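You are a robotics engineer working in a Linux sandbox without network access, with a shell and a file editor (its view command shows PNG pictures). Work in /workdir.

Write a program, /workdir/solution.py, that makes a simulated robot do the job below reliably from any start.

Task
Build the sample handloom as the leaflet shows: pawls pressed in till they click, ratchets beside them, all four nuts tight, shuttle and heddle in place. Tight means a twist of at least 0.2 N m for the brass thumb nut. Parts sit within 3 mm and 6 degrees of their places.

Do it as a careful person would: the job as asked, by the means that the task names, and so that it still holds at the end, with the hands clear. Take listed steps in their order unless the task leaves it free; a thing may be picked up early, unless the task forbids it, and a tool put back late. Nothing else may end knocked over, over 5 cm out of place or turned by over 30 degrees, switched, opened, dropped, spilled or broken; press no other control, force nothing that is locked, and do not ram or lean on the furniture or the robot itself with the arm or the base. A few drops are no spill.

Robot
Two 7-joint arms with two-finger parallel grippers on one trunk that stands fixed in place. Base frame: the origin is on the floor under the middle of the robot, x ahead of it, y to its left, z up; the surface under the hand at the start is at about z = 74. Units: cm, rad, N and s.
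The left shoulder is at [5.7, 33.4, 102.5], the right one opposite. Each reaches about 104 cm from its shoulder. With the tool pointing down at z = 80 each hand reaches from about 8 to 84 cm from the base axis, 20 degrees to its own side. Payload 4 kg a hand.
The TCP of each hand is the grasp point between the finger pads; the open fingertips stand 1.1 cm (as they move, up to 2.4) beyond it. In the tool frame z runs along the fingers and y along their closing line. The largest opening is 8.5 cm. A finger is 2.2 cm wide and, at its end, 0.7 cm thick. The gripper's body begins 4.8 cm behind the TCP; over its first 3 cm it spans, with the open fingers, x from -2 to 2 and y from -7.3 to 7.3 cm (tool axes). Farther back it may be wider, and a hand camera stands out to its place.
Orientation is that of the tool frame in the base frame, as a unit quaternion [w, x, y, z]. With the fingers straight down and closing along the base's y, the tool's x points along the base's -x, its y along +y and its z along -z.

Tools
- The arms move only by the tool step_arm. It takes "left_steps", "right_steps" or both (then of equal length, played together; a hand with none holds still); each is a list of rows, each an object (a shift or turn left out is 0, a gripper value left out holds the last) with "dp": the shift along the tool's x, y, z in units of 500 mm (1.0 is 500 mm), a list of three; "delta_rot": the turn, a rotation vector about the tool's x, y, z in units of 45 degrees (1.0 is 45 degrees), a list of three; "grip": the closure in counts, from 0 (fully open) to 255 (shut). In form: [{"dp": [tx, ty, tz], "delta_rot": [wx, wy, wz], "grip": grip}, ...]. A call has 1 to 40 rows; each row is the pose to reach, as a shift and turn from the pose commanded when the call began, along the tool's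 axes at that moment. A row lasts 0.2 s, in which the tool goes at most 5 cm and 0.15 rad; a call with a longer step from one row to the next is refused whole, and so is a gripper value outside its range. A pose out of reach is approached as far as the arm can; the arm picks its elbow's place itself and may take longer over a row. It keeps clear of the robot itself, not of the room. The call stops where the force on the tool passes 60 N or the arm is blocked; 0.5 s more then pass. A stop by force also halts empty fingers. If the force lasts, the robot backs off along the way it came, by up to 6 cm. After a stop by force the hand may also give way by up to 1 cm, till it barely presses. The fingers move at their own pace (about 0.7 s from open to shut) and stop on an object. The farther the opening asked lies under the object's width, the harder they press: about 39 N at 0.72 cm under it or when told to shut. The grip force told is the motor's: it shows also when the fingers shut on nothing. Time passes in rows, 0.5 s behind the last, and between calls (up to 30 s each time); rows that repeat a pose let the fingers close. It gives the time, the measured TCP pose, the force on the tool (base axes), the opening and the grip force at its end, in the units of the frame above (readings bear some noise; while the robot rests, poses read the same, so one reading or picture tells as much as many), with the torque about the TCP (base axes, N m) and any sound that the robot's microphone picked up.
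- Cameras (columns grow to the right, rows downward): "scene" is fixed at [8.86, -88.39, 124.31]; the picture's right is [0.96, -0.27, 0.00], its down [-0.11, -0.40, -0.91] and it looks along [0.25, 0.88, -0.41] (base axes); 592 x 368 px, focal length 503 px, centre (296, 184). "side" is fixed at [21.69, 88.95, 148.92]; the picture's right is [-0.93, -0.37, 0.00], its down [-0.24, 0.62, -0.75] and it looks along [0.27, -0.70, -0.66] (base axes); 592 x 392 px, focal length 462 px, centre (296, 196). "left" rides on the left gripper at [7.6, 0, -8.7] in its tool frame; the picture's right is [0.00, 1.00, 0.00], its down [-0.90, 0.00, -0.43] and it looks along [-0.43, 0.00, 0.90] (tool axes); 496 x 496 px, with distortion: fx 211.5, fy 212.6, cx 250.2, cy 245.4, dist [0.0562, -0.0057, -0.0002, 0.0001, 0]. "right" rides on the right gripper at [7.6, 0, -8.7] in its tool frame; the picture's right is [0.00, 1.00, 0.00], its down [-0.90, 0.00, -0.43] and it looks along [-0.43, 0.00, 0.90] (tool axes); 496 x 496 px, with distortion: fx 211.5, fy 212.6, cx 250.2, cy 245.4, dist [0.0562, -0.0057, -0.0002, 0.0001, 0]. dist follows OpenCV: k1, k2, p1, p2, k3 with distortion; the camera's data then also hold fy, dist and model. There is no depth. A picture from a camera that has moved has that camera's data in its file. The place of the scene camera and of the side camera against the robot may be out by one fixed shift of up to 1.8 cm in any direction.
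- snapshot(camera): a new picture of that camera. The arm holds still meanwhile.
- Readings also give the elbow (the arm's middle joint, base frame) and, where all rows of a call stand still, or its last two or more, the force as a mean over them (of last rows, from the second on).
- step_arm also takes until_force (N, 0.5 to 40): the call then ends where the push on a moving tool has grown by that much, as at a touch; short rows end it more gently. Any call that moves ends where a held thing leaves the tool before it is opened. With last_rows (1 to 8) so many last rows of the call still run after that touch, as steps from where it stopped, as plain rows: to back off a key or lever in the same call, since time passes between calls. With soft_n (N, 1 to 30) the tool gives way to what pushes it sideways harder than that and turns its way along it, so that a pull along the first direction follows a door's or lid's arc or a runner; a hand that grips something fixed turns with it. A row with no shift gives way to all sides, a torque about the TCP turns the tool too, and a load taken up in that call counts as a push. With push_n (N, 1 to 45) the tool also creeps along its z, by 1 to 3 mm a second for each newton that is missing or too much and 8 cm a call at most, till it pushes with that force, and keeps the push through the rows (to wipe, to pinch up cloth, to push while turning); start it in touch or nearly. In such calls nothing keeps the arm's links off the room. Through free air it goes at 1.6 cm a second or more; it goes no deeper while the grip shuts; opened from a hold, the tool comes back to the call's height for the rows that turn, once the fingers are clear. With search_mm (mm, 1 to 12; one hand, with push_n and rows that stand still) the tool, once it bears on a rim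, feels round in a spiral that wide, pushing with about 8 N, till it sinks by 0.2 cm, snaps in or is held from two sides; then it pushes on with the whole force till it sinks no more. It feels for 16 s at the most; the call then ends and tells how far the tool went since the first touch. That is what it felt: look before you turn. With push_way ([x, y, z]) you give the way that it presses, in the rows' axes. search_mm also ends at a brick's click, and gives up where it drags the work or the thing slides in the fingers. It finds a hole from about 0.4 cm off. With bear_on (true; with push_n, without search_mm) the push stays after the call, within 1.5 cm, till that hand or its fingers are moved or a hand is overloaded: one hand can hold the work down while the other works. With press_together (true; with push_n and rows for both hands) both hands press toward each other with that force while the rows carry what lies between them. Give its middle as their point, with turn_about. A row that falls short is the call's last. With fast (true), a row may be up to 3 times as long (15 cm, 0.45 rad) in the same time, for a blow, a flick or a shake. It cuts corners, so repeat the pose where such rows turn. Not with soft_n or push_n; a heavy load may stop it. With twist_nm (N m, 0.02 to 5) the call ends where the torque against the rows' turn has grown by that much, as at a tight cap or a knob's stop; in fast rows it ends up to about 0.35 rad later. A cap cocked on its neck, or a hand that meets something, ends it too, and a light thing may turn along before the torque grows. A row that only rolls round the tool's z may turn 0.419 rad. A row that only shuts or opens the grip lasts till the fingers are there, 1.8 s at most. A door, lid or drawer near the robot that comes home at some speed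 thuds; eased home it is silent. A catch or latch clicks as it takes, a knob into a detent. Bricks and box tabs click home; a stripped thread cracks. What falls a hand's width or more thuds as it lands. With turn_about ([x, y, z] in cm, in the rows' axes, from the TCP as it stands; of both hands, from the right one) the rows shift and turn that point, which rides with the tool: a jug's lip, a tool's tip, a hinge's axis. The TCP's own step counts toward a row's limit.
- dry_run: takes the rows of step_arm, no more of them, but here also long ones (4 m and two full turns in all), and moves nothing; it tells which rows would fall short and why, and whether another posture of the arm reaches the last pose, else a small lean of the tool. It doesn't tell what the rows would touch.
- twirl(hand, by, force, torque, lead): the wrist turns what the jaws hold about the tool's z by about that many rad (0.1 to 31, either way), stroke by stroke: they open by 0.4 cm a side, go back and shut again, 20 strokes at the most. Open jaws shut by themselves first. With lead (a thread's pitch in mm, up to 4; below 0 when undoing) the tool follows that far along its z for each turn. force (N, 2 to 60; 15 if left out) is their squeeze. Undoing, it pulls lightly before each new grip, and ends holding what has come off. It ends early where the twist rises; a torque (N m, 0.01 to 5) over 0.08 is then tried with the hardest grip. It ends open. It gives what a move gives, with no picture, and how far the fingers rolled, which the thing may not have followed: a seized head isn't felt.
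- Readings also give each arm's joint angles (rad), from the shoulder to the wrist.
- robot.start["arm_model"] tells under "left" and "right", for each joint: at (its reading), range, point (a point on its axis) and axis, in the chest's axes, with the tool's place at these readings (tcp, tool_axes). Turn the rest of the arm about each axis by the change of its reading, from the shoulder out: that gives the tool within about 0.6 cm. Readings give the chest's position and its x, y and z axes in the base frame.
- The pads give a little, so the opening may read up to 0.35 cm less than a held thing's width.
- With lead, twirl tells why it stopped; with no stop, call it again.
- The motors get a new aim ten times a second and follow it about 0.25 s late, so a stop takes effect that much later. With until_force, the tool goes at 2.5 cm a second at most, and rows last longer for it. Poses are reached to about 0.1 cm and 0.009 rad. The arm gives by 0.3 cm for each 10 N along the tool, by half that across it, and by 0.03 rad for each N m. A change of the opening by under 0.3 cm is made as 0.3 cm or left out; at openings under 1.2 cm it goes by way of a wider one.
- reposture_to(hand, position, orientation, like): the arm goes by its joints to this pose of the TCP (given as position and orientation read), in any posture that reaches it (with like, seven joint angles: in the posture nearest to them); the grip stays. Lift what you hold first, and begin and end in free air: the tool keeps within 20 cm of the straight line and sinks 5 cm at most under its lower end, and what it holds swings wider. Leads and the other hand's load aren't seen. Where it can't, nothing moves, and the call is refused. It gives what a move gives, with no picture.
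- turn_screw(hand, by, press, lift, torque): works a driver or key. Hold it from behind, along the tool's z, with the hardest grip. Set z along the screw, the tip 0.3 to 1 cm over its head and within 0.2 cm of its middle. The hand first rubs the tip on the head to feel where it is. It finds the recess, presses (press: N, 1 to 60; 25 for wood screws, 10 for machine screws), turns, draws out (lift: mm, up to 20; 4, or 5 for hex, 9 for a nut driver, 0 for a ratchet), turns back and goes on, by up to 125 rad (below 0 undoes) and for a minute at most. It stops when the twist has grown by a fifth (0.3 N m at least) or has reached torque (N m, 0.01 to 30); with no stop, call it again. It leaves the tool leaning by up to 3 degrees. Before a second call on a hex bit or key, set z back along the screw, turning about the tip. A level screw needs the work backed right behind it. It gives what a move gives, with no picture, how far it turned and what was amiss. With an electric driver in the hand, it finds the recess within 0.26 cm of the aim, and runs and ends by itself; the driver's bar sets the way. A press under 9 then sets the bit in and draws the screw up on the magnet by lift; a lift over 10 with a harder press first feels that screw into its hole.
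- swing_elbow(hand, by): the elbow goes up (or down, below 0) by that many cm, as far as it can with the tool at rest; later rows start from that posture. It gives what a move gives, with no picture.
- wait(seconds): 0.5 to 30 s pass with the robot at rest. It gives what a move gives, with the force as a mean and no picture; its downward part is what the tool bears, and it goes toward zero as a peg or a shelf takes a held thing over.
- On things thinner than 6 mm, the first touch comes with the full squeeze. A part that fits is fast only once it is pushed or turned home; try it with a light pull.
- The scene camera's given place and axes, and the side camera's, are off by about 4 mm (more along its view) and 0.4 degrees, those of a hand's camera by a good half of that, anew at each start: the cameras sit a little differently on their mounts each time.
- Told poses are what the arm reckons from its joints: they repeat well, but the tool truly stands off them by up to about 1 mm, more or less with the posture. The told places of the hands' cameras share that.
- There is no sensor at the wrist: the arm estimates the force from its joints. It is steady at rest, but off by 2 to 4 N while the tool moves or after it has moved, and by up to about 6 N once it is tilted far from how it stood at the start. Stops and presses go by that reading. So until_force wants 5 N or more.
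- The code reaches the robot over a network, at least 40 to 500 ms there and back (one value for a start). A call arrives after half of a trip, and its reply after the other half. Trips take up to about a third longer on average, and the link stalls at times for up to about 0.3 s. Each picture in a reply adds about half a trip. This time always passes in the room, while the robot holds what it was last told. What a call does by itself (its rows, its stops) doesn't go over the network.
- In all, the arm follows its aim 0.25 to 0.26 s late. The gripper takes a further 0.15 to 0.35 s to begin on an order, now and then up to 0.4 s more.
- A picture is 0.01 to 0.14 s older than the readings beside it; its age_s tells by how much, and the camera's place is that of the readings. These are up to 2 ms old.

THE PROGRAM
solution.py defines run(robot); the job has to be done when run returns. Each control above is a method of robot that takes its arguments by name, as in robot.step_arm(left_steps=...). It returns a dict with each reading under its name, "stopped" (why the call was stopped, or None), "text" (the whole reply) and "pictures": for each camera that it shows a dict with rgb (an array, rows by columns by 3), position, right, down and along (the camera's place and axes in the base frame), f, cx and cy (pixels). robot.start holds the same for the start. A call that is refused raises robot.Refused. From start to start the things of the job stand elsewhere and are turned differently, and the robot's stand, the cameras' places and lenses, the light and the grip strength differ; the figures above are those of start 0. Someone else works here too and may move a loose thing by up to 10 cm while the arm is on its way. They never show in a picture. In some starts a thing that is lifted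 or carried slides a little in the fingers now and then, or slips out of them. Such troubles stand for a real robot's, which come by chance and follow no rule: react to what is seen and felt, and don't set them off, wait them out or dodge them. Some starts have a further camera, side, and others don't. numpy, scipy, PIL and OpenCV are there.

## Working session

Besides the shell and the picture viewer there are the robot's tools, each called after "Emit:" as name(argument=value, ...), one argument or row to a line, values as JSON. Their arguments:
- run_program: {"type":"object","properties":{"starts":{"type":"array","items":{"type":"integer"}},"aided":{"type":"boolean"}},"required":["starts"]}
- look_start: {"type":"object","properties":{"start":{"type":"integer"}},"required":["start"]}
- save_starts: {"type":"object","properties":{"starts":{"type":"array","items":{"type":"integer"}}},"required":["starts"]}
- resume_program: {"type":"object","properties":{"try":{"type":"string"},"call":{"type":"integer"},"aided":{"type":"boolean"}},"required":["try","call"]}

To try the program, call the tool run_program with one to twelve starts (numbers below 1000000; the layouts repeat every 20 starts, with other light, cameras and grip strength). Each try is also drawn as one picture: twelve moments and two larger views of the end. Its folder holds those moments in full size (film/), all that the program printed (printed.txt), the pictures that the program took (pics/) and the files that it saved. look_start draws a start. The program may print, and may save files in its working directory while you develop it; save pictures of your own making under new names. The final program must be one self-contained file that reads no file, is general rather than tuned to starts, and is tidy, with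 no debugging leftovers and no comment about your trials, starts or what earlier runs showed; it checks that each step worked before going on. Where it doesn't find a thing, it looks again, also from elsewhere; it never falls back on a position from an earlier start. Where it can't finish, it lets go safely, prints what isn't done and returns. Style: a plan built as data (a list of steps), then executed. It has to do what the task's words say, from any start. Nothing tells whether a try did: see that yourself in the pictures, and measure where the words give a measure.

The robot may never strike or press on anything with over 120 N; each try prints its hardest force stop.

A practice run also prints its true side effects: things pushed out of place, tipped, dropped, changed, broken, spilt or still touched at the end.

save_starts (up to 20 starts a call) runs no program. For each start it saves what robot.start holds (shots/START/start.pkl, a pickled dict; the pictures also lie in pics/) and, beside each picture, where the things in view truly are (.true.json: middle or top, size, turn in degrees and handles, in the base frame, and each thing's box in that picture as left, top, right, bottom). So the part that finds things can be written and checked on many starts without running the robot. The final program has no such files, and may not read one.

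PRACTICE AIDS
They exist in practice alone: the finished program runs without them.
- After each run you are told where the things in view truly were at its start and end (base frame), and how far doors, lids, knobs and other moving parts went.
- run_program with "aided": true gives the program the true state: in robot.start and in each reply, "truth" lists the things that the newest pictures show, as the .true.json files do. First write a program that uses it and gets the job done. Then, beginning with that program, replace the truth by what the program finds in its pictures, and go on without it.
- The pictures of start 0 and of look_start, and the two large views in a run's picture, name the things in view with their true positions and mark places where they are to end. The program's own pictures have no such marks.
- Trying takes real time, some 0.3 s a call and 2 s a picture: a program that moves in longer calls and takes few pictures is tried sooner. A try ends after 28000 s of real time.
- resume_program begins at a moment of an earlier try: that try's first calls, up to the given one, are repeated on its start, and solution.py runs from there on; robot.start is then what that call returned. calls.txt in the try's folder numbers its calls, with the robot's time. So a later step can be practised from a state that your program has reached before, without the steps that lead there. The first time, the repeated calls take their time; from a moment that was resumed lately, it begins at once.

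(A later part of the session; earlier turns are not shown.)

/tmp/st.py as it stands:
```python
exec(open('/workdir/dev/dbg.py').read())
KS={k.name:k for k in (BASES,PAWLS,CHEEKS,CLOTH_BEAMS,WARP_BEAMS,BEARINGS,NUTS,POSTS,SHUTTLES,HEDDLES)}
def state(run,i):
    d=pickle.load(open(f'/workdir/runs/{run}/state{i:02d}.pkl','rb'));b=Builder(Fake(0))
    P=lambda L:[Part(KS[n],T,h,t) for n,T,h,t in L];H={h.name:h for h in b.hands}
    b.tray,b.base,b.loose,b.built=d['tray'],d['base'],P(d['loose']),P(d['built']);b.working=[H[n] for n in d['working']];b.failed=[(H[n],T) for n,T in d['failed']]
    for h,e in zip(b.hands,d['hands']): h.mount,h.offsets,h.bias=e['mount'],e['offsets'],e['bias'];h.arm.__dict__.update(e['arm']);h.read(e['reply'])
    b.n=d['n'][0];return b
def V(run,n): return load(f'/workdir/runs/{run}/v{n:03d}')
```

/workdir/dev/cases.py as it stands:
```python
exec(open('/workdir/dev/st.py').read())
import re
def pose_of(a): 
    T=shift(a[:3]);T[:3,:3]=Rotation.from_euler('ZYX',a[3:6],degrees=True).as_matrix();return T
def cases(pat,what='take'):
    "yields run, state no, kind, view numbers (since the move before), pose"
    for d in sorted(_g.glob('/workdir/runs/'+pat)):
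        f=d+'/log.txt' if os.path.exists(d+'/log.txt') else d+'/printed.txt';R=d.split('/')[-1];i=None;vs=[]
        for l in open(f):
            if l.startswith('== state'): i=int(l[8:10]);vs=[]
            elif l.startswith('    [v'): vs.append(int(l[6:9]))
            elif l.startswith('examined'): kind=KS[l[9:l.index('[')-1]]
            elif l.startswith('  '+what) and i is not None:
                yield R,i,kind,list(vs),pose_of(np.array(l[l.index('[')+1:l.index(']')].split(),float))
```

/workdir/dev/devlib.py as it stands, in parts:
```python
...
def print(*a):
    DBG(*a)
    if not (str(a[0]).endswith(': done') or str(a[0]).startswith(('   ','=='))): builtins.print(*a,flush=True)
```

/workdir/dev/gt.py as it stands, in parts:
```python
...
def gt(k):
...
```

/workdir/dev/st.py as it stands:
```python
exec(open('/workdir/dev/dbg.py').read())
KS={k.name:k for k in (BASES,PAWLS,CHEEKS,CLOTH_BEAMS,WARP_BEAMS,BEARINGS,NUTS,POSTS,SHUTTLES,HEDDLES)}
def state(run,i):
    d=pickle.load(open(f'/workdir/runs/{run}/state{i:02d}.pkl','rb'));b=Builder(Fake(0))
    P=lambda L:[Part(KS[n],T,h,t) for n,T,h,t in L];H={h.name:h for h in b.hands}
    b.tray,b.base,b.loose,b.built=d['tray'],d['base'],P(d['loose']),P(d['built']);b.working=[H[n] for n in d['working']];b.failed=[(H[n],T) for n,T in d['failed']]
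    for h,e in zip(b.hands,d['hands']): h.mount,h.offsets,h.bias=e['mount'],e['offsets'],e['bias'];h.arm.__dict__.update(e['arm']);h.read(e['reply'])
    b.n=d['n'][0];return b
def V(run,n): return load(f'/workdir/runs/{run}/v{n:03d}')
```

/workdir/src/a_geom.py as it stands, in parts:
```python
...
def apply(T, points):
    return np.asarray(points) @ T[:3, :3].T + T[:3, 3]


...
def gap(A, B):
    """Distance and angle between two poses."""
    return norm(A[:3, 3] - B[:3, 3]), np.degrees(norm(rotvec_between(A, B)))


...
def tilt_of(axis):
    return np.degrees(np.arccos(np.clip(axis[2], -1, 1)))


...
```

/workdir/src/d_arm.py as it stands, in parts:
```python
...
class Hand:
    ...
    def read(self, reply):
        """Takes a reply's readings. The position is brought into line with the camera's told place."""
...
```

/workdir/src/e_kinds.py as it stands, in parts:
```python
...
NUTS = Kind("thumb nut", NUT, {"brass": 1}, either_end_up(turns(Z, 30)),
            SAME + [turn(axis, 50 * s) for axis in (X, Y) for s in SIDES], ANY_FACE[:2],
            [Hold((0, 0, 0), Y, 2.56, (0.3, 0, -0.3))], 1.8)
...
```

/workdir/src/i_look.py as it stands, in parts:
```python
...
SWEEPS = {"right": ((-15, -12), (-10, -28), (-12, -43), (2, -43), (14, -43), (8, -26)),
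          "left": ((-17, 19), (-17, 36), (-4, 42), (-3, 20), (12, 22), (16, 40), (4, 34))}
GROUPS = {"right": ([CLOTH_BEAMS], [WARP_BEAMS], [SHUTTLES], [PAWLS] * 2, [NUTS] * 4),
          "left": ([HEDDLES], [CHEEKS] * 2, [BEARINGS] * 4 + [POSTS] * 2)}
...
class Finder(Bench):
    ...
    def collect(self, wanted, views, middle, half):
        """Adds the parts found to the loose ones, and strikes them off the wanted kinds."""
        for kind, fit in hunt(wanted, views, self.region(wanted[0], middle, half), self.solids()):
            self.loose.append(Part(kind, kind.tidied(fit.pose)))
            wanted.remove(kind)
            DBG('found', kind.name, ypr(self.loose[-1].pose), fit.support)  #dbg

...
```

Emit:
run_program(
  starts=[42,43,45,51,54,56,57,59,66],
  aided=true,
)

```text
start 42: the program ran to its end; ended at 2320 s after 912 calls; force stops 0; side effects: none; picture: runs/020_start42/film.png
truly, at the start (base frame, cm): loom cheek middle [64.5, 25.0, 77.3], turned -90.0 degrees; heddle block middle [74.2, 43.5, 77.7], turned -122.0 degrees; loom cheek middle [64.5, 30.2, 77.3], turned -90.0 degrees; heddle block middle [84.0, 40.3, 76.7], turned 43.0 degrees; warp beam middle [61.2, -13.9, 77.2], turned -90.0 degrees; cloth beam middle [61.2, -21.6, 77.2], turned -90.0 degrees; bearing block middle [54.7, 41.1, 75.5], turned -148.0 degrees; bearing block middle [50.1, 50.4, 75.3], turned 63.0 degrees; bearing block middle [47.6, 44.2, 75.5], turned 118.0 degrees; bearing block middle [65.5, 46.5, 75.5], turned -90.0 degrees; rigid heddle middle [64.5, 35.5, 79.2], turned 0.0 degrees; orange stick shuttle middle [64.5, -28.5, 76.2], turned 0.0 degrees; ratchet pawl middle [47.5, 0.5, 78.0], turned -90.0 degrees; ratchet pawl middle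 [47.5, -5.5, 78.0], turned -90.0 degrees; brass thumb nut middle [50.5, -36.1, 75.6], turned 164.0 degrees; brass thumb nut middle [55.0, -40.2, 74.8], turned 169.0 degrees
truly, at the end (base frame, cm): loom cheek middle [60.8, 17.3, 78.9], turned -89.0 degrees; heddle block middle [61.5, -5.7, 82.9], turned -88.0 degrees; loom cheek middle [61.5, -5.7, 78.9], turned -89.0 degrees; heddle block middle [60.8, 17.3, 82.9], turned 92.0 degrees; warp beam middle [71.2, 4.4, 81.1], turned -178.0 degrees; cloth beam middle [51.2, 3.8, 81.1], turned -179.0 degrees; bearing block middle [70.5, -5.4, 82.1], turned -89.0 degrees; bearing block middle [52.7, -6.0, 82.1], turned 92.0 degrees; bearing block middle [52.0, 17.0, 82.1], turned 92.0 degrees; bearing block middle [69.8, 17.6, 82.1], turned -89.0 degrees; rigid heddle middle [61.2, 5.8, 86.6], turned -88.0 degrees; orange stick shuttle middle [57.4, 5.8, 81.1], turned -89.0 degrees; ratchet pawl middle [54.6, -8.5, 78.3], turned -89.0 degrees; ratchet pawl middle [68.7, -8.1, 78.3], turned -88.0 degrees; brass thumb nut middle [68.1, 17.5, 83.6], turned 107.0 degrees; brass thumb nut middle [68.8, -5.4, 83.6], turned 163.0 degrees
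front left nut: the thumb nut is no longer where it was
A thumb nut is no longer where it was.
A heddle block is no longer where it was.
A heddle block is no longer where it was.
A heddle block is no longer where it was.
right heddle block: the heddle block is not squarely between the fingers
A heddle block is no longer where it was.
right heddle block: the heddle block is no longer where it was
A heddle block is no longer where it was.
right heddle block: the heddle block is no longer where it was

start 43: the program ran to its end; ended at 1984 s after 753 calls; force stops 0; side effects: none; picture: runs/020_start43/film.png
truly, at the start (base frame, cm): loom cheek middle [49.5, 20.0, 77.3], turned -90.0 degrees; heddle block middle [57.7, 38.8, 77.6], turned -126.0 degrees; loom cheek middle [49.5, 25.2, 77.3], turned -90.0 degrees; heddle block middle [65.6, 43.4, 76.7], turned -19.0 degrees; warp beam middle [46.1, -18.9, 77.2], turned -90.0 degrees; cloth beam middle [46.1, -26.6, 77.2], turned -90.0 degrees; bearing block middle [32.5, 40.9, 75.5], turned -83.0 degrees; bearing block middle [40.7, 41.8, 75.5], turned 123.0 degrees; bearing block middle [36.1, 34.5, 75.5], turned -114.0 degrees; bearing block middle [49.2, 41.1, 75.5], turned 9.0 degrees; rigid heddle middle [49.5, 30.5, 79.2], turned 0.0 degrees; orange stick shuttle middle [49.5, -33.5, 76.2], turned 0.0 degrees; ratchet pawl middle [32.5, -4.5, 78.0], turned -90.0 degrees; ratchet pawl middle [32.5, -10.5, 78.0], turned -90.0 degrees; brass thumb nut middle [37.0, -44.6, 74.9], turned -71.0 degrees; brass thumb nut middle [49.2, -44.9, 75.3], turned 4.0 degrees
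truly, at the end (base frame, cm): loom cheek middle [49.7, 13.7, 78.9], turned -91.0 degrees; heddle block middle [49.4, -9.4, 82.9], turned -91.0 degrees; loom cheek middle [49.3, -9.3, 78.9], turned -91.0 degrees; heddle block middle [49.7, 13.7, 82.9], turned 89.0 degrees; warp beam middle [59.5, 0.3, 81.1], turned 179.0 degrees; cloth beam middle [39.5, 0.9, 81.1], turned 179.0 degrees; bearing block middle [40.4, -9.2, 82.1], turned 90.0 degrees; bearing block middle [40.7, 13.9, 82.1], turned 89.0 degrees; bearing block middle [58.1, -9.4, 82.1], turned -90.0 degrees; bearing block middle [58.5, 13.5, 82.1], turned -91.0 degrees; rigid heddle middle [49.5, 2.1, 86.6], turned 89.0 degrees; orange stick shuttle middle [45.6, 2.2, 81.1], turned 89.0 degrees; ratchet pawl middle [42.2, -11.8, 78.3], turned -91.0 degrees; ratchet pawl middle [56.3, -12.0, 78.3], turned -91.0 degrees; brass thumb nut middle [56.5, -9.4, 83.6], turned -79.0 degrees; brass thumb nut middle [42.1, -9.2, 83.6], turned -133.0 degrees
back pawl: a pawl slipped out of the left hand
warp beam: the warp beam is not in its place
back left nut: a thumb nut slipped out of the right hand

start 45: the program ran to its end; ended at 2210 s after 851 calls; force stops 0; side effects: none; picture: runs/020_start45/film.png
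truly, at the start (base frame, cm): loom cheek middle [64.5, 20.0, 77.3], turned -90.0 degrees; heddle block middle [84.4, 40.5, 75.0], turned 63.0 degrees; loom cheek middle [64.5, 25.2, 77.3], turned -90.0 degrees; heddle block middle [81.6, 32.3, 76.7], turned 26.0 degrees; warp beam middle [61.2, -18.9, 77.2], turned -90.0 degrees; cloth beam middle [61.2, -26.6, 77.2], turned -90.0 degrees; bearing block middle [56.0, 36.0, 75.5], turned 90.0 degrees; bearing block middle [57.7, 43.2, 75.5], turned 132.0 degrees; bearing block middle [48.4, 37.1, 75.5], turned -99.0 degrees; bearing block middle [65.5, 41.5, 75.5], turned -90.0 degrees; rigid heddle middle [64.5, 30.5, 79.2], turned 0.0 degrees; orange stick shuttle middle [64.5, -33.5, 76.2], turned 0.0 degrees; ratchet pawl middle [47.5, -4.5, 78.0], turned -90.0 degrees; ratchet pawl middle [47.5, -10.5, 78.0], turned -90.0 degrees; brass thumb nut middle [51.4, -44.4, 75.1], turned -161.0 degrees; brass thumb nut middle [57.0, -38.2, 75.6], turned 58.0 degrees
truly, at the end (base frame, cm): loom cheek middle [62.7, 14.1, 78.9], turned -92.0 degrees; heddle block middle [62.0, -8.9, 82.9], turned -92.0 degrees; loom cheek middle [62.0, -8.9, 78.9], turned -92.0 degrees; heddle block middle [62.7, 14.1, 82.9], turned 88.0 degrees; warp beam middle [72.3, 0.8, 81.1], turned 178.0 degrees; cloth beam middle [52.2, 1.2, 81.1], turned 178.0 degrees; bearing block middle [53.1, -8.6, 82.1], turned 88.0 degrees; bearing block middle [53.8, 14.4, 82.1], turned 89.0 degrees; bearing block middle [70.8, -9.1, 82.1], turned -91.0 degrees; bearing block middle [71.6, 13.9, 82.1], turned -92.0 degrees; rigid heddle middle [62.4, 2.6, 86.6], turned 88.0 degrees; orange stick shuttle middle [58.5, 2.8, 81.1], turned 88.0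 degrees; ratchet pawl middle [68.9, -11.7, 78.3], turned -92.0 degrees; ratchet pawl middle [54.8, -11.2, 78.3], turned -91.0 degrees; brass thumb nut middle [54.7, -8.6, 83.6], turned -173.0 degrees; brass thumb nut middle [55.5, 14.4, 83.6], turned 45.0 degrees
front left bearing block: the front left bearing block is not in its place
front left bearing block: the front left bearing block is not in its place

start 51: the program ran to its end; ended at 2837 s after 1302 calls; force stops 0; side effects: none; picture: runs/020_start51/film.png
truly, at the start (base frame, cm): loom cheek middle [44.5, 15.0, 77.3], turned -90.0 degrees; heddle block middle [54.5, 31.0, 77.7], turned 90.0 degrees; loom cheek middle [44.5, 20.2, 77.3], turned -90.0 degrees; heddle block middle [49.7, 38.1, 77.5], turned -51.0 degrees; warp beam middle [41.2, -23.9, 77.2], turned -90.0 degrees; cloth beam middle [41.2, -31.6, 77.2], turned -90.0 degrees; bearing block middle [34.4, 34.2, 75.5], turned 140.0 degrees; bearing block middle [23.8, 18.2, 75.5], turned 55.0 degrees; bearing block middle [47.6, 30.4, 75.5], turned 90.0 degrees; bearing block middle [41.2, 39.2, 75.5], turned -147.0 degrees; rigid heddle middle [44.5, 25.5, 79.2], turned 0.0 degrees; orange stick shuttle middle [44.5, -38.5, 76.2], turned 0.0 degrees; ratchet pawl middle [27.5, -9.5, 78.0], turned -90.0 degrees; ratchet pawl middle [27.5, -15.5, 78.0], turned -90.0 degrees; brass thumb nut middle [37.0, -45.0, 75.6], turned -90.0 degrees; brass thumb nut middle [43.0, -45.0, 75.6], turned -90.0 degrees
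truly, at the end (base frame, cm): loom cheek middle [44.2, 8.7, 78.9], turned -90.0 degrees; heddle block middle [44.3, -14.3, 82.9], turned -90.0 degrees; loom cheek middle [44.3, -14.3, 78.9], turned -90.0 degrees; heddle block middle [44.2, 8.6, 82.9], turned 90.0 degrees; warp beam middle [54.3, -4.4, 81.1], turned -180.0 degrees; cloth beam middle [34.3, -4.4, 81.1], turned -180.0 degrees; bearing block middle [53.3, -14.3, 82.1], turned -90.0 degrees; bearing block middle [35.4, -14.4, 82.1], turned 90.0 degrees; bearing block middle [35.3, 8.7, 82.1], turned 90.0 degrees; bearing block middle [53.1, 8.8, 82.1], turned -89.0 degrees; rigid heddle middle [44.5, 21.8, 76.0], turned 0.0 degrees; orange stick shuttle middle [40.5, -2.8, 81.1], turned 90.0 degrees; ratchet pawl middle [51.4, -16.9, 78.3], turned -90.0 degrees; ratchet pawl middle [37.3, -17.0, 78.3], turned -90.0 degrees; brass thumb nut middle [37.2, -14.4, 83.6], turned -100.0 degrees; brass thumb nut middle [51.6, -14.3, 83.6], turned -114.0 degrees
front left bearing block: the front left bearing block is not in its place
front right bearing block: the left arm finds no way
front right bearing block: the left arm finds no way
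front right bearing block: the left arm finds no way
left heddle block: the left heddle block is not in its place
A heddle block is no longer where it was.
right heddle block: something is in the way on the felt
right heddle block: the right hand cannot reach that far
right heddle block: the right hand cannot reach that far
heddle: a heddle is not to be found
heddle: a heddle is not to be found
heddle: a heddle is not to be found
Stopped: the heddle could not be put in. Not done: heddle.

start 54: the program ran to its end; ended at 722 s after 369 calls; force stops 0; side effects: none; picture: runs/020_start54/film.png
truly, at the start (base frame, cm): loom cheek middle [49.5, 20.0, 77.3], turned -90.0 degrees; heddle block middle [42.4, 35.4, 77.5], turned -115.0 degrees; loom cheek middle [59.6, 26.8, 77.3], turned -93.0 degrees; heddle block middle [67.9, 37.7, 76.7], turned 124.0 degrees; warp beam middle [46.2, -18.9, 77.2], turned -90.0 degrees; cloth beam middle [46.2, -26.6, 77.2], turned -90.0 degrees; bearing block middle [31.9, 37.1, 75.5], turned 36.0 degrees; bearing block middle [28.8, 17.6, 75.5], turned 83.0 degrees; bearing block middle [52.8, 35.2, 75.5], turned -136.0 degrees; bearing block middle [30.9, 29.7, 75.5], turned -34.0 degrees; rigid heddle middle [49.5, 30.5, 79.2], turned 0.0 degrees; orange stick shuttle middle [49.5, -33.5, 76.2], turned 0.0 degrees; ratchet pawl middle [32.5, -4.5, 78.0], turned -90.0 degrees; ratchet pawl middle [32.5, -10.5, 78.0], turned -90.0 degrees; brass thumb nut middle [41.8, -42.3, 75.6], turned 0.0 degrees; brass thumb nut middle [48.1, -38.6, 75.6], turned -17.0 degrees
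truly, at the end (base frame, cm): loom cheek middle [49.9, 14.1, 78.9], turned -91.0 degrees; heddle block middle [42.4, 35.4, 77.5], turned -115.0 degrees; loom cheek middle [59.6, 26.8, 77.3], turned -93.0 degrees; heddle block middle [67.9, 37.7, 76.7], turned 124.0 degrees; warp beam middle [46.1, -18.9, 77.2], turned -90.0 degrees; cloth beam middle [46.1, -26.6, 77.2], turned -90.0 degrees; bearing block middle [31.9, 37.1, 75.5], turned 36.0 degrees; bearing block middle [28.8, 17.6, 75.5], turned 83.0 degrees; bearing block middle [52.8, 35.2, 75.5], turned -136.0 degrees; bearing block middle [30.9, 29.7, 75.5], turned -34.0 degrees; rigid heddle middle [49.5, 30.5, 79.2], turned 0.0 degrees; orange stick shuttle middle [49.5, -33.5, 76.2], turned 0.0 degrees; ratchet pawl middle [56.3, -11.7, 78.3], turned -91.0 degrees; ratchet pawl middle [42.2, -11.4, 78.3], turned -92.0 degrees; brass thumb nut middle [41.8, -42.3, 75.6], turned 0.0 degrees; brass thumb nut middle [48.1, -38.6, 75.6], turned -17.0 degrees
right cheek: the fingers do not get round the cheek
right cheek: the fingers do not get round the cheek
right cheek: the fingers do not get round the cheek
right cheek: the fingers do not get round the cheek
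right cheek: the fingers do not get round the cheek
right cheek: the fingers do not get round the cheek
right cheek: the fingers do not get round the cheek
right cheek: the fingers do not get round the cheek
right cheek: the fingers do not get round the cheek
Stopped: the right cheek could not be put in. Not done: right cheek, warp beam, cloth beam, back left bearing block, front left bearing block, back right bearing block, front right bearing block, back left nut, front left nut, back right nut, front right nut, left heddle block, right heddle block, shuttle, heddle.

start 56: the program ran to its end; ended at 2006 s after 759 calls; force stops 0; side effects: none; picture: runs/020_start56/film.png
truly, at the start (base frame, cm): loom cheek middle [64.5, 10.0, 77.3], turned -90.0 degrees; heddle block middle [73.8, 23.4, 77.5], turned 88.0 degrees; loom cheek middle [64.5, 15.2, 77.3], turned -90.0 degrees; heddle block middle [84.5, 28.6, 76.7], turned -145.0 degrees; warp beam middle [61.2, -28.9, 77.2], turned -90.0 degrees; cloth beam middle [61.2, -36.6, 77.2], turned -90.0 degrees; bearing block middle [52.5, 30.8, 75.5], turned 79.0 degrees; bearing block middle [46.2, 21.6, 75.5], turned -76.0 degrees; bearing block middle [47.2, 12.2, 75.5], turned 73.0 degrees; bearing block middle [64.8, 32.4, 75.5], turned -150.0 degrees; rigid heddle middle [64.5, 20.5, 79.2], turned 0.0 degrees; orange stick shuttle middle [64.5, -43.5, 76.2], turned 0.0 degrees; ratchet pawl middle [47.5, -14.5, 78.0], turned -90.0 degrees; ratchet pawl middle [47.5, -20.5, 78.0], turned -90.0 degrees; brass thumb nut middle [50.0, -50.1, 75.6], turned 26.0 degrees; brass thumb nut middle [56.5, -54.5, 75.1], turned -75.0 degrees
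truly, at the end (base frame, cm): loom cheek middle [61.7, 4.9, 78.9], turned -90.0 degrees; heddle block middle [61.7, 4.9, 82.9], turned 90.0 degrees; loom cheek middle [61.7, -18.1, 78.9], turned -90.0 degrees; heddle block middle [61.7, -18.1, 82.9], turned -90.0 degrees; warp beam middle [71.7, -8.2, 81.1], turned -180.0 degrees; cloth beam middle [51.7, -8.2, 81.1], turned 180.0 degrees; bearing block middle [52.7, -18.1, 82.1], turned 90.0 degrees; bearing block middle [70.7, 4.8, 82.1], turned -90.0 degrees; bearing block middle [52.8, 4.9, 82.1], turned 89.0 degrees; bearing block middle [70.6, -18.1, 82.1], turned -90.0 degrees; rigid heddle middle [61.7, -6.6, 86.6], turned -90.0 degrees; orange stick shuttle middle [57.9, -6.6, 81.1], turned 90.0 degrees; ratchet pawl middle [54.6, -20.8, 78.3], turned -90.0 degrees; ratchet pawl middle [68.7, -20.8, 78.3], turned -90.0 degrees; brass thumb nut middle [54.5, 4.8, 83.6], turned 14.0 degrees; brass thumb nut middle [54.5, -18.2, 83.6], turned -79.0 degrees
shuttle: the shuttle is not in its place
shuttle: the shuttle is not in its place

start 57: the program ran to its end; ended at 2464 s after 1044 calls; force stops 0; side effects: none; picture: runs/020_start57/film.png
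truly, at the start (base frame, cm): loom cheek middle [59.5, 20.0, 77.3], turned -90.0 degrees; heddle block middle [69.5, 36.0, 77.7], turned 90.0 degrees; loom cheek middle [59.5, 25.2, 77.3], turned -90.0 degrees; heddle block middle [76.0, 35.7, 76.7], turned -77.0 degrees; warp beam middle [56.2, -18.9, 77.2], turned -90.0 degrees; cloth beam middle [56.2, -26.6, 77.2], turned -90.0 degrees; bearing block middle [58.8, 35.7, 75.5], turned 109.0 degrees; bearing block middle [49.5, 44.5, 75.5], turned 88.0 degrees; bearing block middle [44.0, 40.3, 75.5], turned 5.0 degrees; bearing block middle [58.5, 41.1, 75.5], turned -66.0 degrees; rigid heddle middle [59.5, 30.5, 79.2], turned 0.0 degrees; orange stick shuttle middle [59.5, -33.5, 76.2], turned 0.0 degrees; ratchet pawl middle [42.5, -4.5, 78.0], turned -90.0 degrees; ratchet pawl middle [42.5, -10.5, 78.0], turned -90.0 degrees; brass thumb nut middle [52.3, -44.3, 75.2], turned -4.0 degrees; brass thumb nut middle [59.8, -45.5, 75.3], turned 8.0 degrees
truly, at the end (base frame, cm): loom cheek middle [58.5, 13.8, 78.9], turned -89.0 degrees; heddle block middle [58.5, 13.8, 82.9], turned 93.0 degrees; loom cheek middle [59.0, -9.2, 78.9], turned -88.0 degrees; heddle block middle [59.0, -9.2, 82.9], turned -88.0 degrees; warp beam middle [68.8, 0.8, 81.1], turned -179.0 degrees; cloth beam middle [48.9, 0.5, 81.1], turned -179.0 degrees; bearing block middle [50.0, -9.5, 82.1], turned 92.0 degrees; bearing block middle [49.6, 13.7, 82.1], turned 91.0 degrees; bearing block middle [67.9, -9.0, 82.1], turned -88.0 degrees; bearing block middle [67.3, 13.9, 82.1], turned -91.0 degrees; rigid heddle middle [59.5, 30.5, 79.2], turned 0.0 degrees; orange stick shuttle middle [55.0, 2.2, 81.1], turned -89.0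 degrees; ratchet pawl middle [66.1, -11.6, 78.3], turned -88.0 degrees; ratchet pawl middle [52.0, -12.0, 78.3], turned -89.0 degrees; brass thumb nut middle [66.2, -9.0, 83.6], turned -23.0 degrees; brass thumb nut middle [51.8, -9.4, 83.6], turned -76.0 degrees
cloth beam: the cloth beam is no longer where it was
cloth beam: the cloth beam is no longer where it was
shuttle: the shuttle is not in its place
heddle: the heddle is no longer where it was
heddle: a heddle slipped out of the left hand
heddle: a heddle is not to be found
heddle: a heddle is not to be found
heddle: a heddle is not to be found
Stopped: the heddle could not be put in. Not done: heddle.

start 59: the program ran to its end; ended at 2161 s after 741 calls; force stops 0; side effects: none; picture: runs/020_start59/film.png
truly, at the start (base frame, cm): loom cheek middle [44.5, 15.0, 77.3], turned -90.0 degrees; heddle block middle [60.7, 37.6, 75.2], turned -143.0 degrees; loom cheek middle [44.5, 20.2, 77.3], turned -90.0 degrees; heddle block middle [63.9, 35.0, 76.7], turned 114.0 degrees; warp beam middle [41.2, -23.9, 77.2], turned -90.0 degrees; cloth beam middle [41.2, -31.6, 77.2], turned -90.0 degrees; bearing block middle [30.8, 31.4, 75.5], turned 120.0 degrees; bearing block middle [39.1, 40.9, 75.1], turned -103.0 degrees; bearing block middle [39.7, 31.4, 75.5], turned 179.0 degrees; bearing block middle [27.0, 13.1, 75.5], turned -59.0 degrees; rigid heddle middle [44.5, 25.5, 79.2], turned 0.0 degrees; orange stick shuttle middle [44.5, -38.5, 76.2], turned 0.0 degrees; ratchet pawl middle [27.5, -9.5, 78.0], turned -90.0 degrees; ratchet pawl middle [27.5, -15.5, 78.0], turned -90.0 degrees; brass thumb nut middle [32.0, -49.4, 74.9], turned 26.0 degrees; brass thumb nut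 middle [43.3, -48.3, 75.6], turned 177.0 degrees
truly, at the end (base frame, cm): loom cheek middle [40.3, -22.0, 78.9], turned -90.0 degrees; heddle block middle [41.5, 17.1, 78.1], turned 91.0 degrees; loom cheek middle [40.2, 1.0, 78.9], turned -90.0 degrees; heddle block middle [40.2, 1.0, 82.9], turned 90.0 degrees; warp beam middle [50.2, -12.1, 81.1], turned -180.0 degrees; cloth beam middle [30.2, -12.0, 81.1], turned -180.0 degrees; bearing block middle [31.3, 1.0, 82.1], turned 90.0 degrees; bearing block middle [31.5, -22.0, 82.1], turned 89.0 degrees; bearing block middle [49.2, 1.0, 82.1], turned -90.0 degrees; bearing block middle [49.3, -22.0, 82.1], turned -90.0 degrees; rigid heddle middle [40.0, 14.0, 76.0], turned 1.0 degrees; orange stick shuttle middle [41.3, -46.3, 76.2], turned 1.0 degrees; ratchet pawl middle [47.4, -24.6, 78.3], turned -90.0 degrees; ratchet pawl middle [33.3, -24.7, 78.3], turned -90.0 degrees; brass thumb nut middle [33.1, -22.1, 83.6], turned 12.0 degrees; brass thumb nut middle [47.5, -22.0, 83.6], turned 162.0 degrees
back left nut: a thumb nut slipped out of the right hand
right heddle block: something is in the way on the felt
right heddle block: the loom is not to be found
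right heddle block: the loom is not to be found
right heddle block: the loom is not to be found
right heddle block: the loom is not to be found
right heddle block: the loom is not to be found
right heddle block: the loom is not to be found
right heddle block: the loom is not to be found
right heddle block: the loom is not to be found
Stopped: the right heddle block could not be put in. Not done: right heddle block, shuttle, heddle.

start 66: the program ran to its end; ended at 2407 s after 1055 calls; force stops 0; side effects: none; picture: runs/020_start66/film.png
truly, at the start (base frame, cm): loom cheek middle [49.5, 20.0, 77.3], turned -90.0 degrees; heddle block middle [32.2, 23.7, 77.5], turned 15.0 degrees; loom cheek middle [49.5, 25.2, 77.3], turned -90.0 degrees; heddle block middle [67.8, 25.7, 76.7], turned 136.0 degrees; warp beam middle [46.2, -18.9, 77.2], turned -90.0 degrees; cloth beam middle [46.2, -26.6, 77.2], turned -90.0 degrees; bearing block middle [41.3, 35.5, 75.5], turned -153.0 degrees; bearing block middle [33.6, 45.0, 75.3], turned -73.0 degrees; bearing block middle [52.7, 37.2, 75.5], turned -60.0 degrees; bearing block middle [30.9, 30.5, 75.5], turned 33.0 degrees; rigid heddle middle [49.5, 30.5, 79.2], turned 0.0 degrees; orange stick shuttle middle [49.5, -33.5, 76.2], turned 0.0 degrees; ratchet pawl middle [32.5, -4.5, 78.0], turned -90.0 degrees; ratchet pawl middle [32.5, -10.5, 78.0], turned -90.0 degrees; brass thumb nut middle [41.8, -45.2, 74.8], turned -5.0 degrees; brass thumb nut middle [48.3, -38.0, 75.6], turned 118.0 degrees
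truly, at the end (base frame, cm): loom cheek middle [48.7, 13.5, 78.9], turned -91.0 degrees; heddle block middle [48.7, 13.5, 82.9], turned 89.0 degrees; loom cheek middle [48.5, -9.6, 78.9], turned -90.0 degrees; heddle block middle [48.5, -9.5, 82.9], turned -90.0 degrees; warp beam middle [58.6, 0.2, 81.1], turned 180.0 degrees; cloth beam middle [38.6, 0.5, 81.1], turned 180.0 degrees; bearing block middle [39.7, 13.6, 82.1], turned 89.0 degrees; bearing block middle [39.6, -9.5, 82.1], turned 89.0 degrees; bearing block middle [57.6, 13.4, 82.1], turned -90.0 degrees; bearing block middle [57.5, -9.5, 82.1], turned -89.0 degrees; rigid heddle middle [50.1, 30.6, 79.2], turned 0.0 degrees; orange stick shuttle middle [44.7, 2.0, 81.1], turned -91.0 degrees; ratchet pawl middle [55.6, -12.2, 78.3], turned -90.0 degrees; ratchet pawl middle [41.5, -12.1, 78.3], turned -90.0 degrees; brass thumb nut middle [41.4, -9.5, 83.6], turned -16.0 degrees; brass thumb nut middle [55.9, 13.4, 83.6], turned 116.0 degrees
back left bearing block: the back left bearing block is not in its place
front left nut: a thumb nut slipped out of the right hand
heddle: a heddle is not to be found
heddle: a heddle is not to be found
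heddle: a heddle is not to be found
Stopped: the heddle could not be put in. Not done: heddle.
```

```bash
cd /workdir; grep -H "found heddle \[" runs/020*/log.txt; grep -h "^time" runs/020_start42/log.txt | tail -1; for s in 57 66; do echo "--- $s"; awk '/== state17/,0' runs/020_start$s/log.txt | grep -v '^    \[v' | cut -c1-230 | head -22; done
```

```text
runs/020_start42/log.txt:found heddle [64.44 35.4 79.18 -90.11 -0.1 0.03] 0.72
runs/020_start43/log.txt:found heddle [49.36 30.4 79.17 -89.98 -0.18 0] 0.72
runs/020_start45/log.txt:found heddle [64.57 30.38 79.16 90.01 0.07 -0.09] 0.67
runs/020_start54/log.txt:found heddle [68.06 11.46 82.62 -5.53 -0.55 -2.4] 0.43
runs/020_start56/log.txt:found heddle [64.45 20.49 79.19 -90.02 -0.06 0] 0.70
runs/020_start57/log.txt:found heddle [59.56 30.43 79.14 90.11 -0.08 0.02] 0.69
runs/020_start59/log.txt:found heddle [60.32 -2.46 78.3 -1.15 2.18 1.77] 0.55
time 2310.20 cpu 148.00 MB 321
--- 57
== state17 at call 753
examined heddle [59.5 30.57 79.02 90.23 0 -0.02] 0.68 2
move heddle left True 0.55 [59.5 30.57 84.47 0.23 -0.02 -180] [58.78 2.18 92.05 -88.5 0 -180] (0 0 3.70) 2.60
  take left [59.51 30.57 79.02 90.24 0 -0.02] by [0 -0.01 0 0.01 0 0] 0.61 0.32 118
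heddle: the heddle is no longer where it was
  base [58.81 2.15 76.4 1.37] by [0.02 -0.04 -0.13] 0.62 4503
examined heddle [59.5 30.55 79 90.15 0.01 0.01] 0.69 2
move heddle left True 0.67 [59.5 30.55 84.45 -179.85 -0.01 -179.99] [58.81 2.15 92.05 91.37 0 -180] (0 0 3.70) 2.60
  take left [59.54 30.55 79.01 -89.84 -0.01 -0.01] by [0.01 0.05 0 0.01 0 0] 0.65 0.46 118
  held 1.22 [-0.04 -0.01 -0.01 -0.07 -0.24 -0.24] [0.2 0 2.7]
  ref
    !c778 step_arm time_s: 2034.1 | stopped in row 3 (left hand): the held thing left the tool; the commanded pose is now the measured one
heddle: a heddle slipped out of the left hand
heddle: a heddle is not to be found
  base [58.78 2.24 76.4 1.47] by [-0.03 0.09 0.11] 0.67 4144
heddle: a heddle is not to be found
  base [58.8 2.21 76.4 1.49] by [0.02 -0.03 0.02] 0.65 4142
heddle: a heddle is not to be found
Stopped: the heddle could not be put in. Not done: heddle.
--- 66
== state17 at call 723
heddle: a heddle is not to be found
  base [48.68 2.18 76.4 -0.08] by [-0.05 0.07 0.51] 0.66 3978
heddle: a heddle is not to be found
  base [48.66 2.2 76.4 -0.03] by [-0.02 0.02 0.04] 0.67 3981
heddle: a heddle is not to be found
Stopped: the heddle could not be put in. Not done: heddle.
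```

```bash
cd /workdir; awk '/== state03/,0' runs/020_start54/log.txt | cut -c1-230 | head -50; grep "found" runs/020_start54/log.txt | cut -c1-100 | tail -12
```

```text
== state03 at call 151
    [v051 c153]
    [v052 c155]
examined cheek [59.48 26.55 77.29 -3.1 -0.02 0.02] 0.82 2
move right cheek left True 0.15 [59.48 26.55 79.83 -3.1 -0.02 -179.98] [49.17 -9.21 81.43 -1.37 0 180] (0 0 1.50) 3.40
    [v053 c157]
  take left [59.49 26.56 77.29 -3.11 -0.02 0.02] by [0.02 0.01 -0.01 -0.01 0 0] 0.84 0.85 229
  blocked [0.08 0.06 -2.08 -0.25 -0.03 0.55] [0.9 -0.6 1.8]
right cheek: the fingers do not get round the cheek
    [v054 c164]
    [v055 c166]
    [v056 c168]
  base [49.5 2.33 76.4 -1.38] by [0.06 0.05 -0.01] 0.83 2257
    [v057 c170]
    [v058 c172]
examined cheek [59.47 26.54 77.25 -3.11 -0.02 0.01] 0.82 2
move right cheek left True 0.16 [59.47 26.54 79.78 176.89 0.02 179.99] [49.23 -9.17 81.43 178.62 0 -180] (0 0 1.50) 3.40
    [v059 c174]
  take left [59.47 26.54 77.26 176.87 0.02 -0.01] by [0.01 -0.01 0.01 -0.02 0 0] 0.83 0.84 228
  blocked [-0.02 0.06 -2.13 0.07 0.03 -0.33] [-0.2 -2.4 0.9]
right cheek: the fingers do not get round the cheek
    [v060 c181]
    [v061 c183]
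    [v062 c185]
  base [49.46 2.34 76.4 -1.4] by [-0.05 0.01 -0.02] 0.83 2218
    [v063 c188]
    [v064 c190]
examined cheek [59.48 26.56 77.25 -3.09 -0.02 0] 0.82 2
move right cheek left True 1.65 [59.47 26.56 79.78 176.91 0.02 180] [49.18 -9.15 81.43 178.6 0 -180] (0 0 1.50) 3.40
    [v065 c192]
  take left [59.46 26.56 77.25 176.88 0.03 0] by [0.01 0 0.01 -0.04 0 0] 0.83 0.84 229
  blocked [-0.08 -0.07 -2.13 -0.15 -0.19 -0.35] [0.2 -0.7 1]
right cheek: the fingers do not get round the cheek
    [v066 c198]
    [v067 c200]
    [v068 c202]
  base [49.47 2.32 76.4 -1.32] by [0.01 -0.02 0.08] 0.83 2220
    [v069 c204]
    [v070 c206]
    [v071 c208]
    [v072 c210]
    [v073 c212]
    [v074 c214]
    [v075 c216]
    [v076 c221]
    [v077 c223]
    [v078 c225]
    [v079 c228]
    [v080 c230]
    [v081 c232]
found shuttle [49.38 -33.66 76.34 90.01 0 -0.05] 0.78
found thumb nut [47.95 -38.75 75.56 0 0 0] 0.80
found thumb nut [62.75 -41.45 75.55 0 0 0] 0.80
found thumb nut [55.16 -40.84 75.56 0 -0.01 0] 0.78
found thumb nut [41.65 -42.47 75.55 0 -0.01 -0.01] 0.77
found cheek [59.52 26.57 77.26 176.94 0.02 -0.01] 0.84
found bearing block [30.85 29.49 75.47 56.78 0 0] 0.83
found heddle block [67.82 37.49 76.65 33.92 0.01 0] 0.81
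found bearing block [31.79 36.87 75.48 125.69 0.02 0] 0.68
found bearing block [52.74 34.92 75.49 -45.54 0 0] 0.64
found bearing block [25.99 -7.7 76.64 -1.58 -67.91 -177] 0.48
found heddle block [42.31 35.18 77.47 156.47 0 0] 0.65
```

```bash
cd /workdir; cat dev/t_hunt.py; head -40 runs/020_start66/log.txt | tr '\n' ' ' | cut -c1-1500
```

```text
exec(open('/workdir/dev/dbg.py').read());exec(open('/workdir/dev/gt.py').read())
DEBUG='v' in sys.argv
for k in [int(a) for a in sys.argv[1:] if a.isdigit()] or RUNS:
    t0=time.time();ov=views(k,'over');C=ov[0].d['C']
    for v in ov: v.mount=np.eye(4)
    f=hunt([BASES],ov,((25,-30,74.8),(85,35,76.5)),Solids())
    print(k,'base',*[(ypr(shift(-C)@x.pose),'%.2f %.2f'%(x.support,x.merit)) for _,x in f],'%.1fs'%(time.time()-t0))
    T=shift(C);sol=(TABLE+BOARD+HOLDERS+LEAFLET+RAGS+BASE.solids).moved(T);G=gt(k)
    V={h:views(k,'cal'+h)+views(k,'sur'+h) for h in 'lr'};res=[]
    for want,h,top in (([HEDDLES],'l',85),([CHEEKS]*2,'l',81),([BEARINGS]*4+[POSTS]*2,'l',81.5),([CLOTH_BEAMS],'r',80),([WARP_BEAMS],'r',80),([SHUTTLES],'r',79),([PAWLS]*2,'r',82),([NUTS]*4,'r',78)):
        t0=time.time();reg=((C[0]-23,C[1]+5,74),(C[0]+27,C[1]+54,top)) if h=='l' else ((C[0]-23,C[1]-56,74),(C[0]+27,C[1]+2,top))
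        fs=hunt(want,V[h],reg,sol);o=[]
        for kind,f in fs:
            sol+=kind.shape.solids.moved(f.pose);res.append((kind,f.pose,h))
            g=min([g for g in G if g[1] is kind.shape],key=lambda g:gap(g[2],f.pose)[0]);d=gap(g[2],f.pose)[0]
            a=min(gap(g[2]@t,f.pose)[1] for t in kind.twins)
            good=(d<0.6 or kind is NUTS and d>4) and (kind is NUTS and d>4 or ((a<4 or kind is NUTS and a<9) if g[3]<3 else min(abs(tilt_of(f.pose[:3,2]*s)-g[3]) for s in ((1,-1) if kind is NUTS else (1,)))<6))
            o.append(('' if good else kind.name[:4]+' %.2f/%s '%(d,('%.0f'%a if g[3]<3 and d<1 else 't%.0f~%d'%(tilt_of(f.pose[:3,2]),g[3]))))+'%.2f,%.2f'%(f.support,(f.merit-f.support)/.4))
        print('  ',want[0].name[:8].ljust(8),'MISSING' if len(fs)<len(want) else '',' | '.join(o),'%.1fs'%(time.time()-t0),end='\n' if h=='l' and len(want)>2 or want[0] is NUTS else '')
    pickle.dump([(a.name,b,c) for a,b,c in res],open(f'/tmp/hunt{k}.pkl','wb'))
    [v001 c3]     [v002 c5]     [v003 c7]     [v004 c10]     [v005 c13]     [v006 c15]     [v007 c18]     [v008 c20] calibrated right [49.62 2.52 76.54 0.01 -0.02 0.02] [-0.06 -0.06 0.1 0.05 -0.02 0.06] 0.73     [v009 c22]     [v010 c24]     [v011 c26]     [v012 c28]     [v013 c30]     [v014 c32] found cloth beam [44.8 -26.36 77.1 90.04 0 -0.03] 0.59 found warp beam [44.71 -18.69 77.13 90 0 -0.07] 0.60 found shuttle [49.63 -33.27 76.17 -89.97 -0.01 0.04] 0.68 found pawl [32.59 -10.33 77.84 0.86 0 -0.01] 0.63 found pawl [32.52 -4.36 77.77 -87.19 0 0] 0.62 found thumb nut [41.93 -45.02 74.55 0 0 0] 0.79 found thumb nut [61.57 -42.24 75.42 0 0 0] 0.69 found thumb nut [54.18 -39.79 75.41 0 0 0] 0.78 found thumb nut [48.44 -37.78 75.47 0 0 0] 0.72     [v015 c36]     [v016 c38]     [v017 c40]     [v018 c42] calibrated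 left [49.4 2.29 76.51 0.28 0 0.01] [-0.18 0.02 -0.19 -0.05 0.24 -0.12] 0.74     [v019 c44]     [v020 c46]     [v021 c48]     [v022 c50]     [v023 c53]     [v024 c55]     [v025 c57] found cheek [49.55 20.16 77.32 0.38 -0.02 0.02] 0.70 found cheek [49.58 25.39 77.15 0.31 0.02 -0.01] 0.67 found bearing block [52.81 37.51 75.39 30.2 0 0] 0.77 found bearing block [30.87 30.71 75.33 124.03 1.52 2.68] 0.71 
```

```bash
cd /workdir; cat dev/gt.py; cat > dev/t_survey.py <<'E'
exec(open('/workdir/dev/cases.py').read());exec(open('/workdir/dev/gt.py').read())
def survey_views(R):
    f=f'/workdir/runs/{R}/log.txt';f=f if os.path.exists(f) else f'/workdir/runs/{R}/printed.txt'
    b=state(R,0);out={};vs=[];H={h.name:h for h in b.hands}
    for l in open(f):
        if l.startswith('    [v'): vs.append(int(l[6:9]))
        if l.startswith('calibrated'):
            n=l.split()[1];k=vs[-1];out[n]=[V(R,i) for i in range(k-3,k+1+len(SWEEPS[n]))]
            for i,v in enumerate(out[n]):
                v.mount=H[n].mount
                if i<4: v.told[:3,3]+=H[n].bias
            if n=='left': break
    b.base=b.tray.copy();b.loose=[];return b,out
def judge(kind,T,G):
    g=min([g for g in G if g[1] is kind.shape],key=lambda g:gap(g[2],T)[0]);d=gap(g[2],T)[0];a=min(gap(g[2]@t,T)[1] for t in kind.twins)
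    good=(d<0.7 or kind is NUTS and d>4) and (kind is NUTS and d>4 or ((a<4 or kind is NUTS and a<9) if g[3]<3 else min(abs(tilt_of(T[:3,2]*s)-g[3]) for s in ((1,-1) if kind is NUTS else (1,)))<6))
    return '' if good else '!%s %.2f/%.0f t%.0f~%d '%(kind.name[:9],d,a,tilt_of(T[:3,2]),g[3])
if __name__=='__main__' and 'lib' not in globals():
  DEBUG='-v' in sys.argv;only=[a for a in sys.argv[2:] if a!='-v']
  for d in sorted(_g.glob('/workdir/runs/'+sys.argv[1])):
    R=d.split('/')[-1];k=int(R.split('start')[1])%20;b,VS=survey_views(R);G=gt(k);o=[];t0=time.process_time()
    def DBG(*a): global last;last.append(a[-1])
    for hand in b.hands[::-1]:
        for wanted in map(list,GROUPS[hand.name]):
            if only and not any(x in wanted[0].name for x in only): continue
            n=len(b.loose);last=[];b.collect(wanted,VS[hand.name],apply(b.tray,(0,30*hand.side,0)),np.array((30,28,0)))
            o.append(' '.join(judge(p.kind,p.pose,G)+('%.2f'%s)[1:] for p,s in zip(b.loose[n:],last))+''.join(' MISSING '+w.name for w in wanted))
    print(R,' | '.join(o),'%.0fs'%(time.process_time()-t0),flush=True)
E
export OMP_NUM_THREADS=1; python3 dev/t_survey.py '020*[69]' heddle -v 2>&1 | cut -c1-170;  python3 dev/t_survey.py '020*5[14]' heddle -v 2>&1 | cut -c1-170
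```

```text
import json,glob
RUNS={0:'015_start0',3:'015_start3',4:'015_start4',10:'015_start10',15:'015_start15',17:'015_start17',19:'014_start19'}
def truth(k):
    tr={}
    for f in glob.glob(f'/workdir/shots/{k%20}/pics/*.true.json'):
        for t in json.load(open(f))['things']: tr[(t['name'],tuple(t['centre']))]=t
    return list(tr.values())
def views(k,tag): return [load(f) for f in sorted(glob.glob(f'/workdir/runs/{RUNS[k]}/{tag}*.pkl'))]
def gt(k):
    "rough true poses in my frames; tilted ones flagged"
    out=[]
    for t in truth(k):
        n,c,y,tl=t['name'],np.array(t['centre']),t['yaw'],t['tilt']
        if n=='bearing block': out.append(('bearing',BEARING,shift(c)@turn(Z,y+90),tl))
        elif n=='heddle block': out.append(('post',POST,shift(c)@turn(Z,y-90),tl))
        elif n=='loom cheek': out.append(('cheek',CHEEK,shift(c)@turn(Z,y+90),tl))
        elif n=='brass thumb nut': out.append(('nut',NUT,shift(c),tl))
        elif n=='ratchet pawl': out.append(('pawl',PAWL,shift(c)@turn(Z,y+90),tl))
        elif n=='rigid heddle': out.append(('heddle',HEDDLE,shift(c)@turn(Z,y+90),tl))
        elif n.endswith('shuttle'): out.append(('shuttle',SHUTTLE,shift(c)@turn(Z,y+90),tl))
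        elif n.endswith('beam'): out.append((n.split()[0],BEAM,shift(c+(-1.45,0,0))@turn(Z,90),0))
    return out
     heddle [ 64.82  20.61  78.23 -90.36   0.     0.  ] 0.43 -> [ 64.45  20.49  79.19 -90.02  -0.06  -0.  ] 0.90 0.70 1204
020_start56 .70 2s
     heddle [  21.6     8.41   82.38 -177.81    0.      0.  ] 0.59 -> [  21.71    8.57   82.41 -177.34    0.      0.  ] 0.42 0.15 697
     heddle [  23.34    9.23   82.25 -177.44    0.      0.  ] 0.57 -> [  23.16    9.35   82.16 -179.01    0.01    0.02] 0.44 0.18 745
     heddle [21.28 31.92 78.8   0.32  0.    0.  ] 0.52 -> [21.26 29.13 78.49 -0.38  0.01 -0.  ] 0.49 0.24 605
     heddle [ 59.92   8.15  77.24 177.88   0.     0.  ] 0.54 -> [ 60.04   8.3   78.18 177.58  -0.     0.01] 0.57 0.33 1041
     heddle [61.76  9.65 80.26 -1.64  0.    0.  ] 0.49 -> [61.58  5.82 81.29 -1.56 -0.01 -0.03] 0.46 0.27 692
020_start59  MISSING heddle 6s
     heddle [65.09 13.82 77.22 -1.96  0.    0.  ] 0.55 -> [65.15 13.66 78.63 -2.09  0.    0.  ] 0.55 0.32 875
     heddle [66.94 13.7  80.47 -0.53  0.    0.  ] 0.58 -> [67.01 12.64 80.39 -0.74 -0.01 -0.  ] 0.53 0.30 469
     heddle [26.97 32.04 79.69  1.61  0.    0.  ] 0.56 -> [26.86 29.4  80.    0.19  0.04  0.01] 0.51 0.26 805
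     heddle [28.73 31.31 82.25  2.3   0.    0.  ] 0.54 -> [28.69 29.96 82.41  1.   -0.04  0.02] 0.46 0.22 753
     heddle [68.48 13.15 82.75  0.2   0.    0.  ] 0.55 -> [68.95 10.27 82.38  0.58  0.76  0.53] 0.53 0.38 129
020_start66  MISSING heddle 5s
     heddle [  21.64    8.58   82.26 -179.17    0.      0.  ] 0.59 -> [  22.07   11.07   82.37 -179.69   -0.      0.03] 0.42 0.16 1044
     heddle [  23.18    9.57   82.35 -179.97    0.      0.  ] 0.56 -> [ 22.96   9.68  82.31 179.96  -0.03  -0.01] 0.37 0.15 1122
     heddle [  21.64   30.58   82.05 -179.14    0.      0.  ] 0.52 -> [  21.68   30.8    82.07 -178.29   -0.     -0.01] 0.36 0.11 656
     heddle [23.17 32.41 82.29  0.18  0.    0.  ] 0.46 -> [23.25 32.19 82.8   0.85  0.02  0.01] 0.39 0.17 628
     heddle [ 24.83  12.02  82.38 179.86   0.     0.  ] 0.42 -> [ 25.11  12.08  81.9  178.97   0.03  -0.02] 0.36 0.18 1098
020_start51  MISSING heddle 6s
     heddle [26.59 28.64 79.4   1.06  0.    0.  ] 0.54 -> [26.57 28.56 79.16 -0.    0.01 -0.  ] 0.45 0.20 978
     heddle [28.13 29.51 82.28  0.31  0.    0.  ] 0.54 -> [27.87 29.5  82.07 -0.55 -3.96  0.69] 0.36 0.19 808
     heddle [66.41 13.43 79.94 -5.4   0.    0.  ] 0.43 -> [66.3  14.3  80.32 -4.44  1.4   2.55] 0.53 0.37 497
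     heddle [68.2  13.47 82.74 -5.5   0.    0.  ] 0.55 -> [68.06 11.46 82.62 -5.53 -0.55 -2.4 ] 0.60 0.43 192
020_start54 !heddle 26.81/84 t2~0 .43 4s
```

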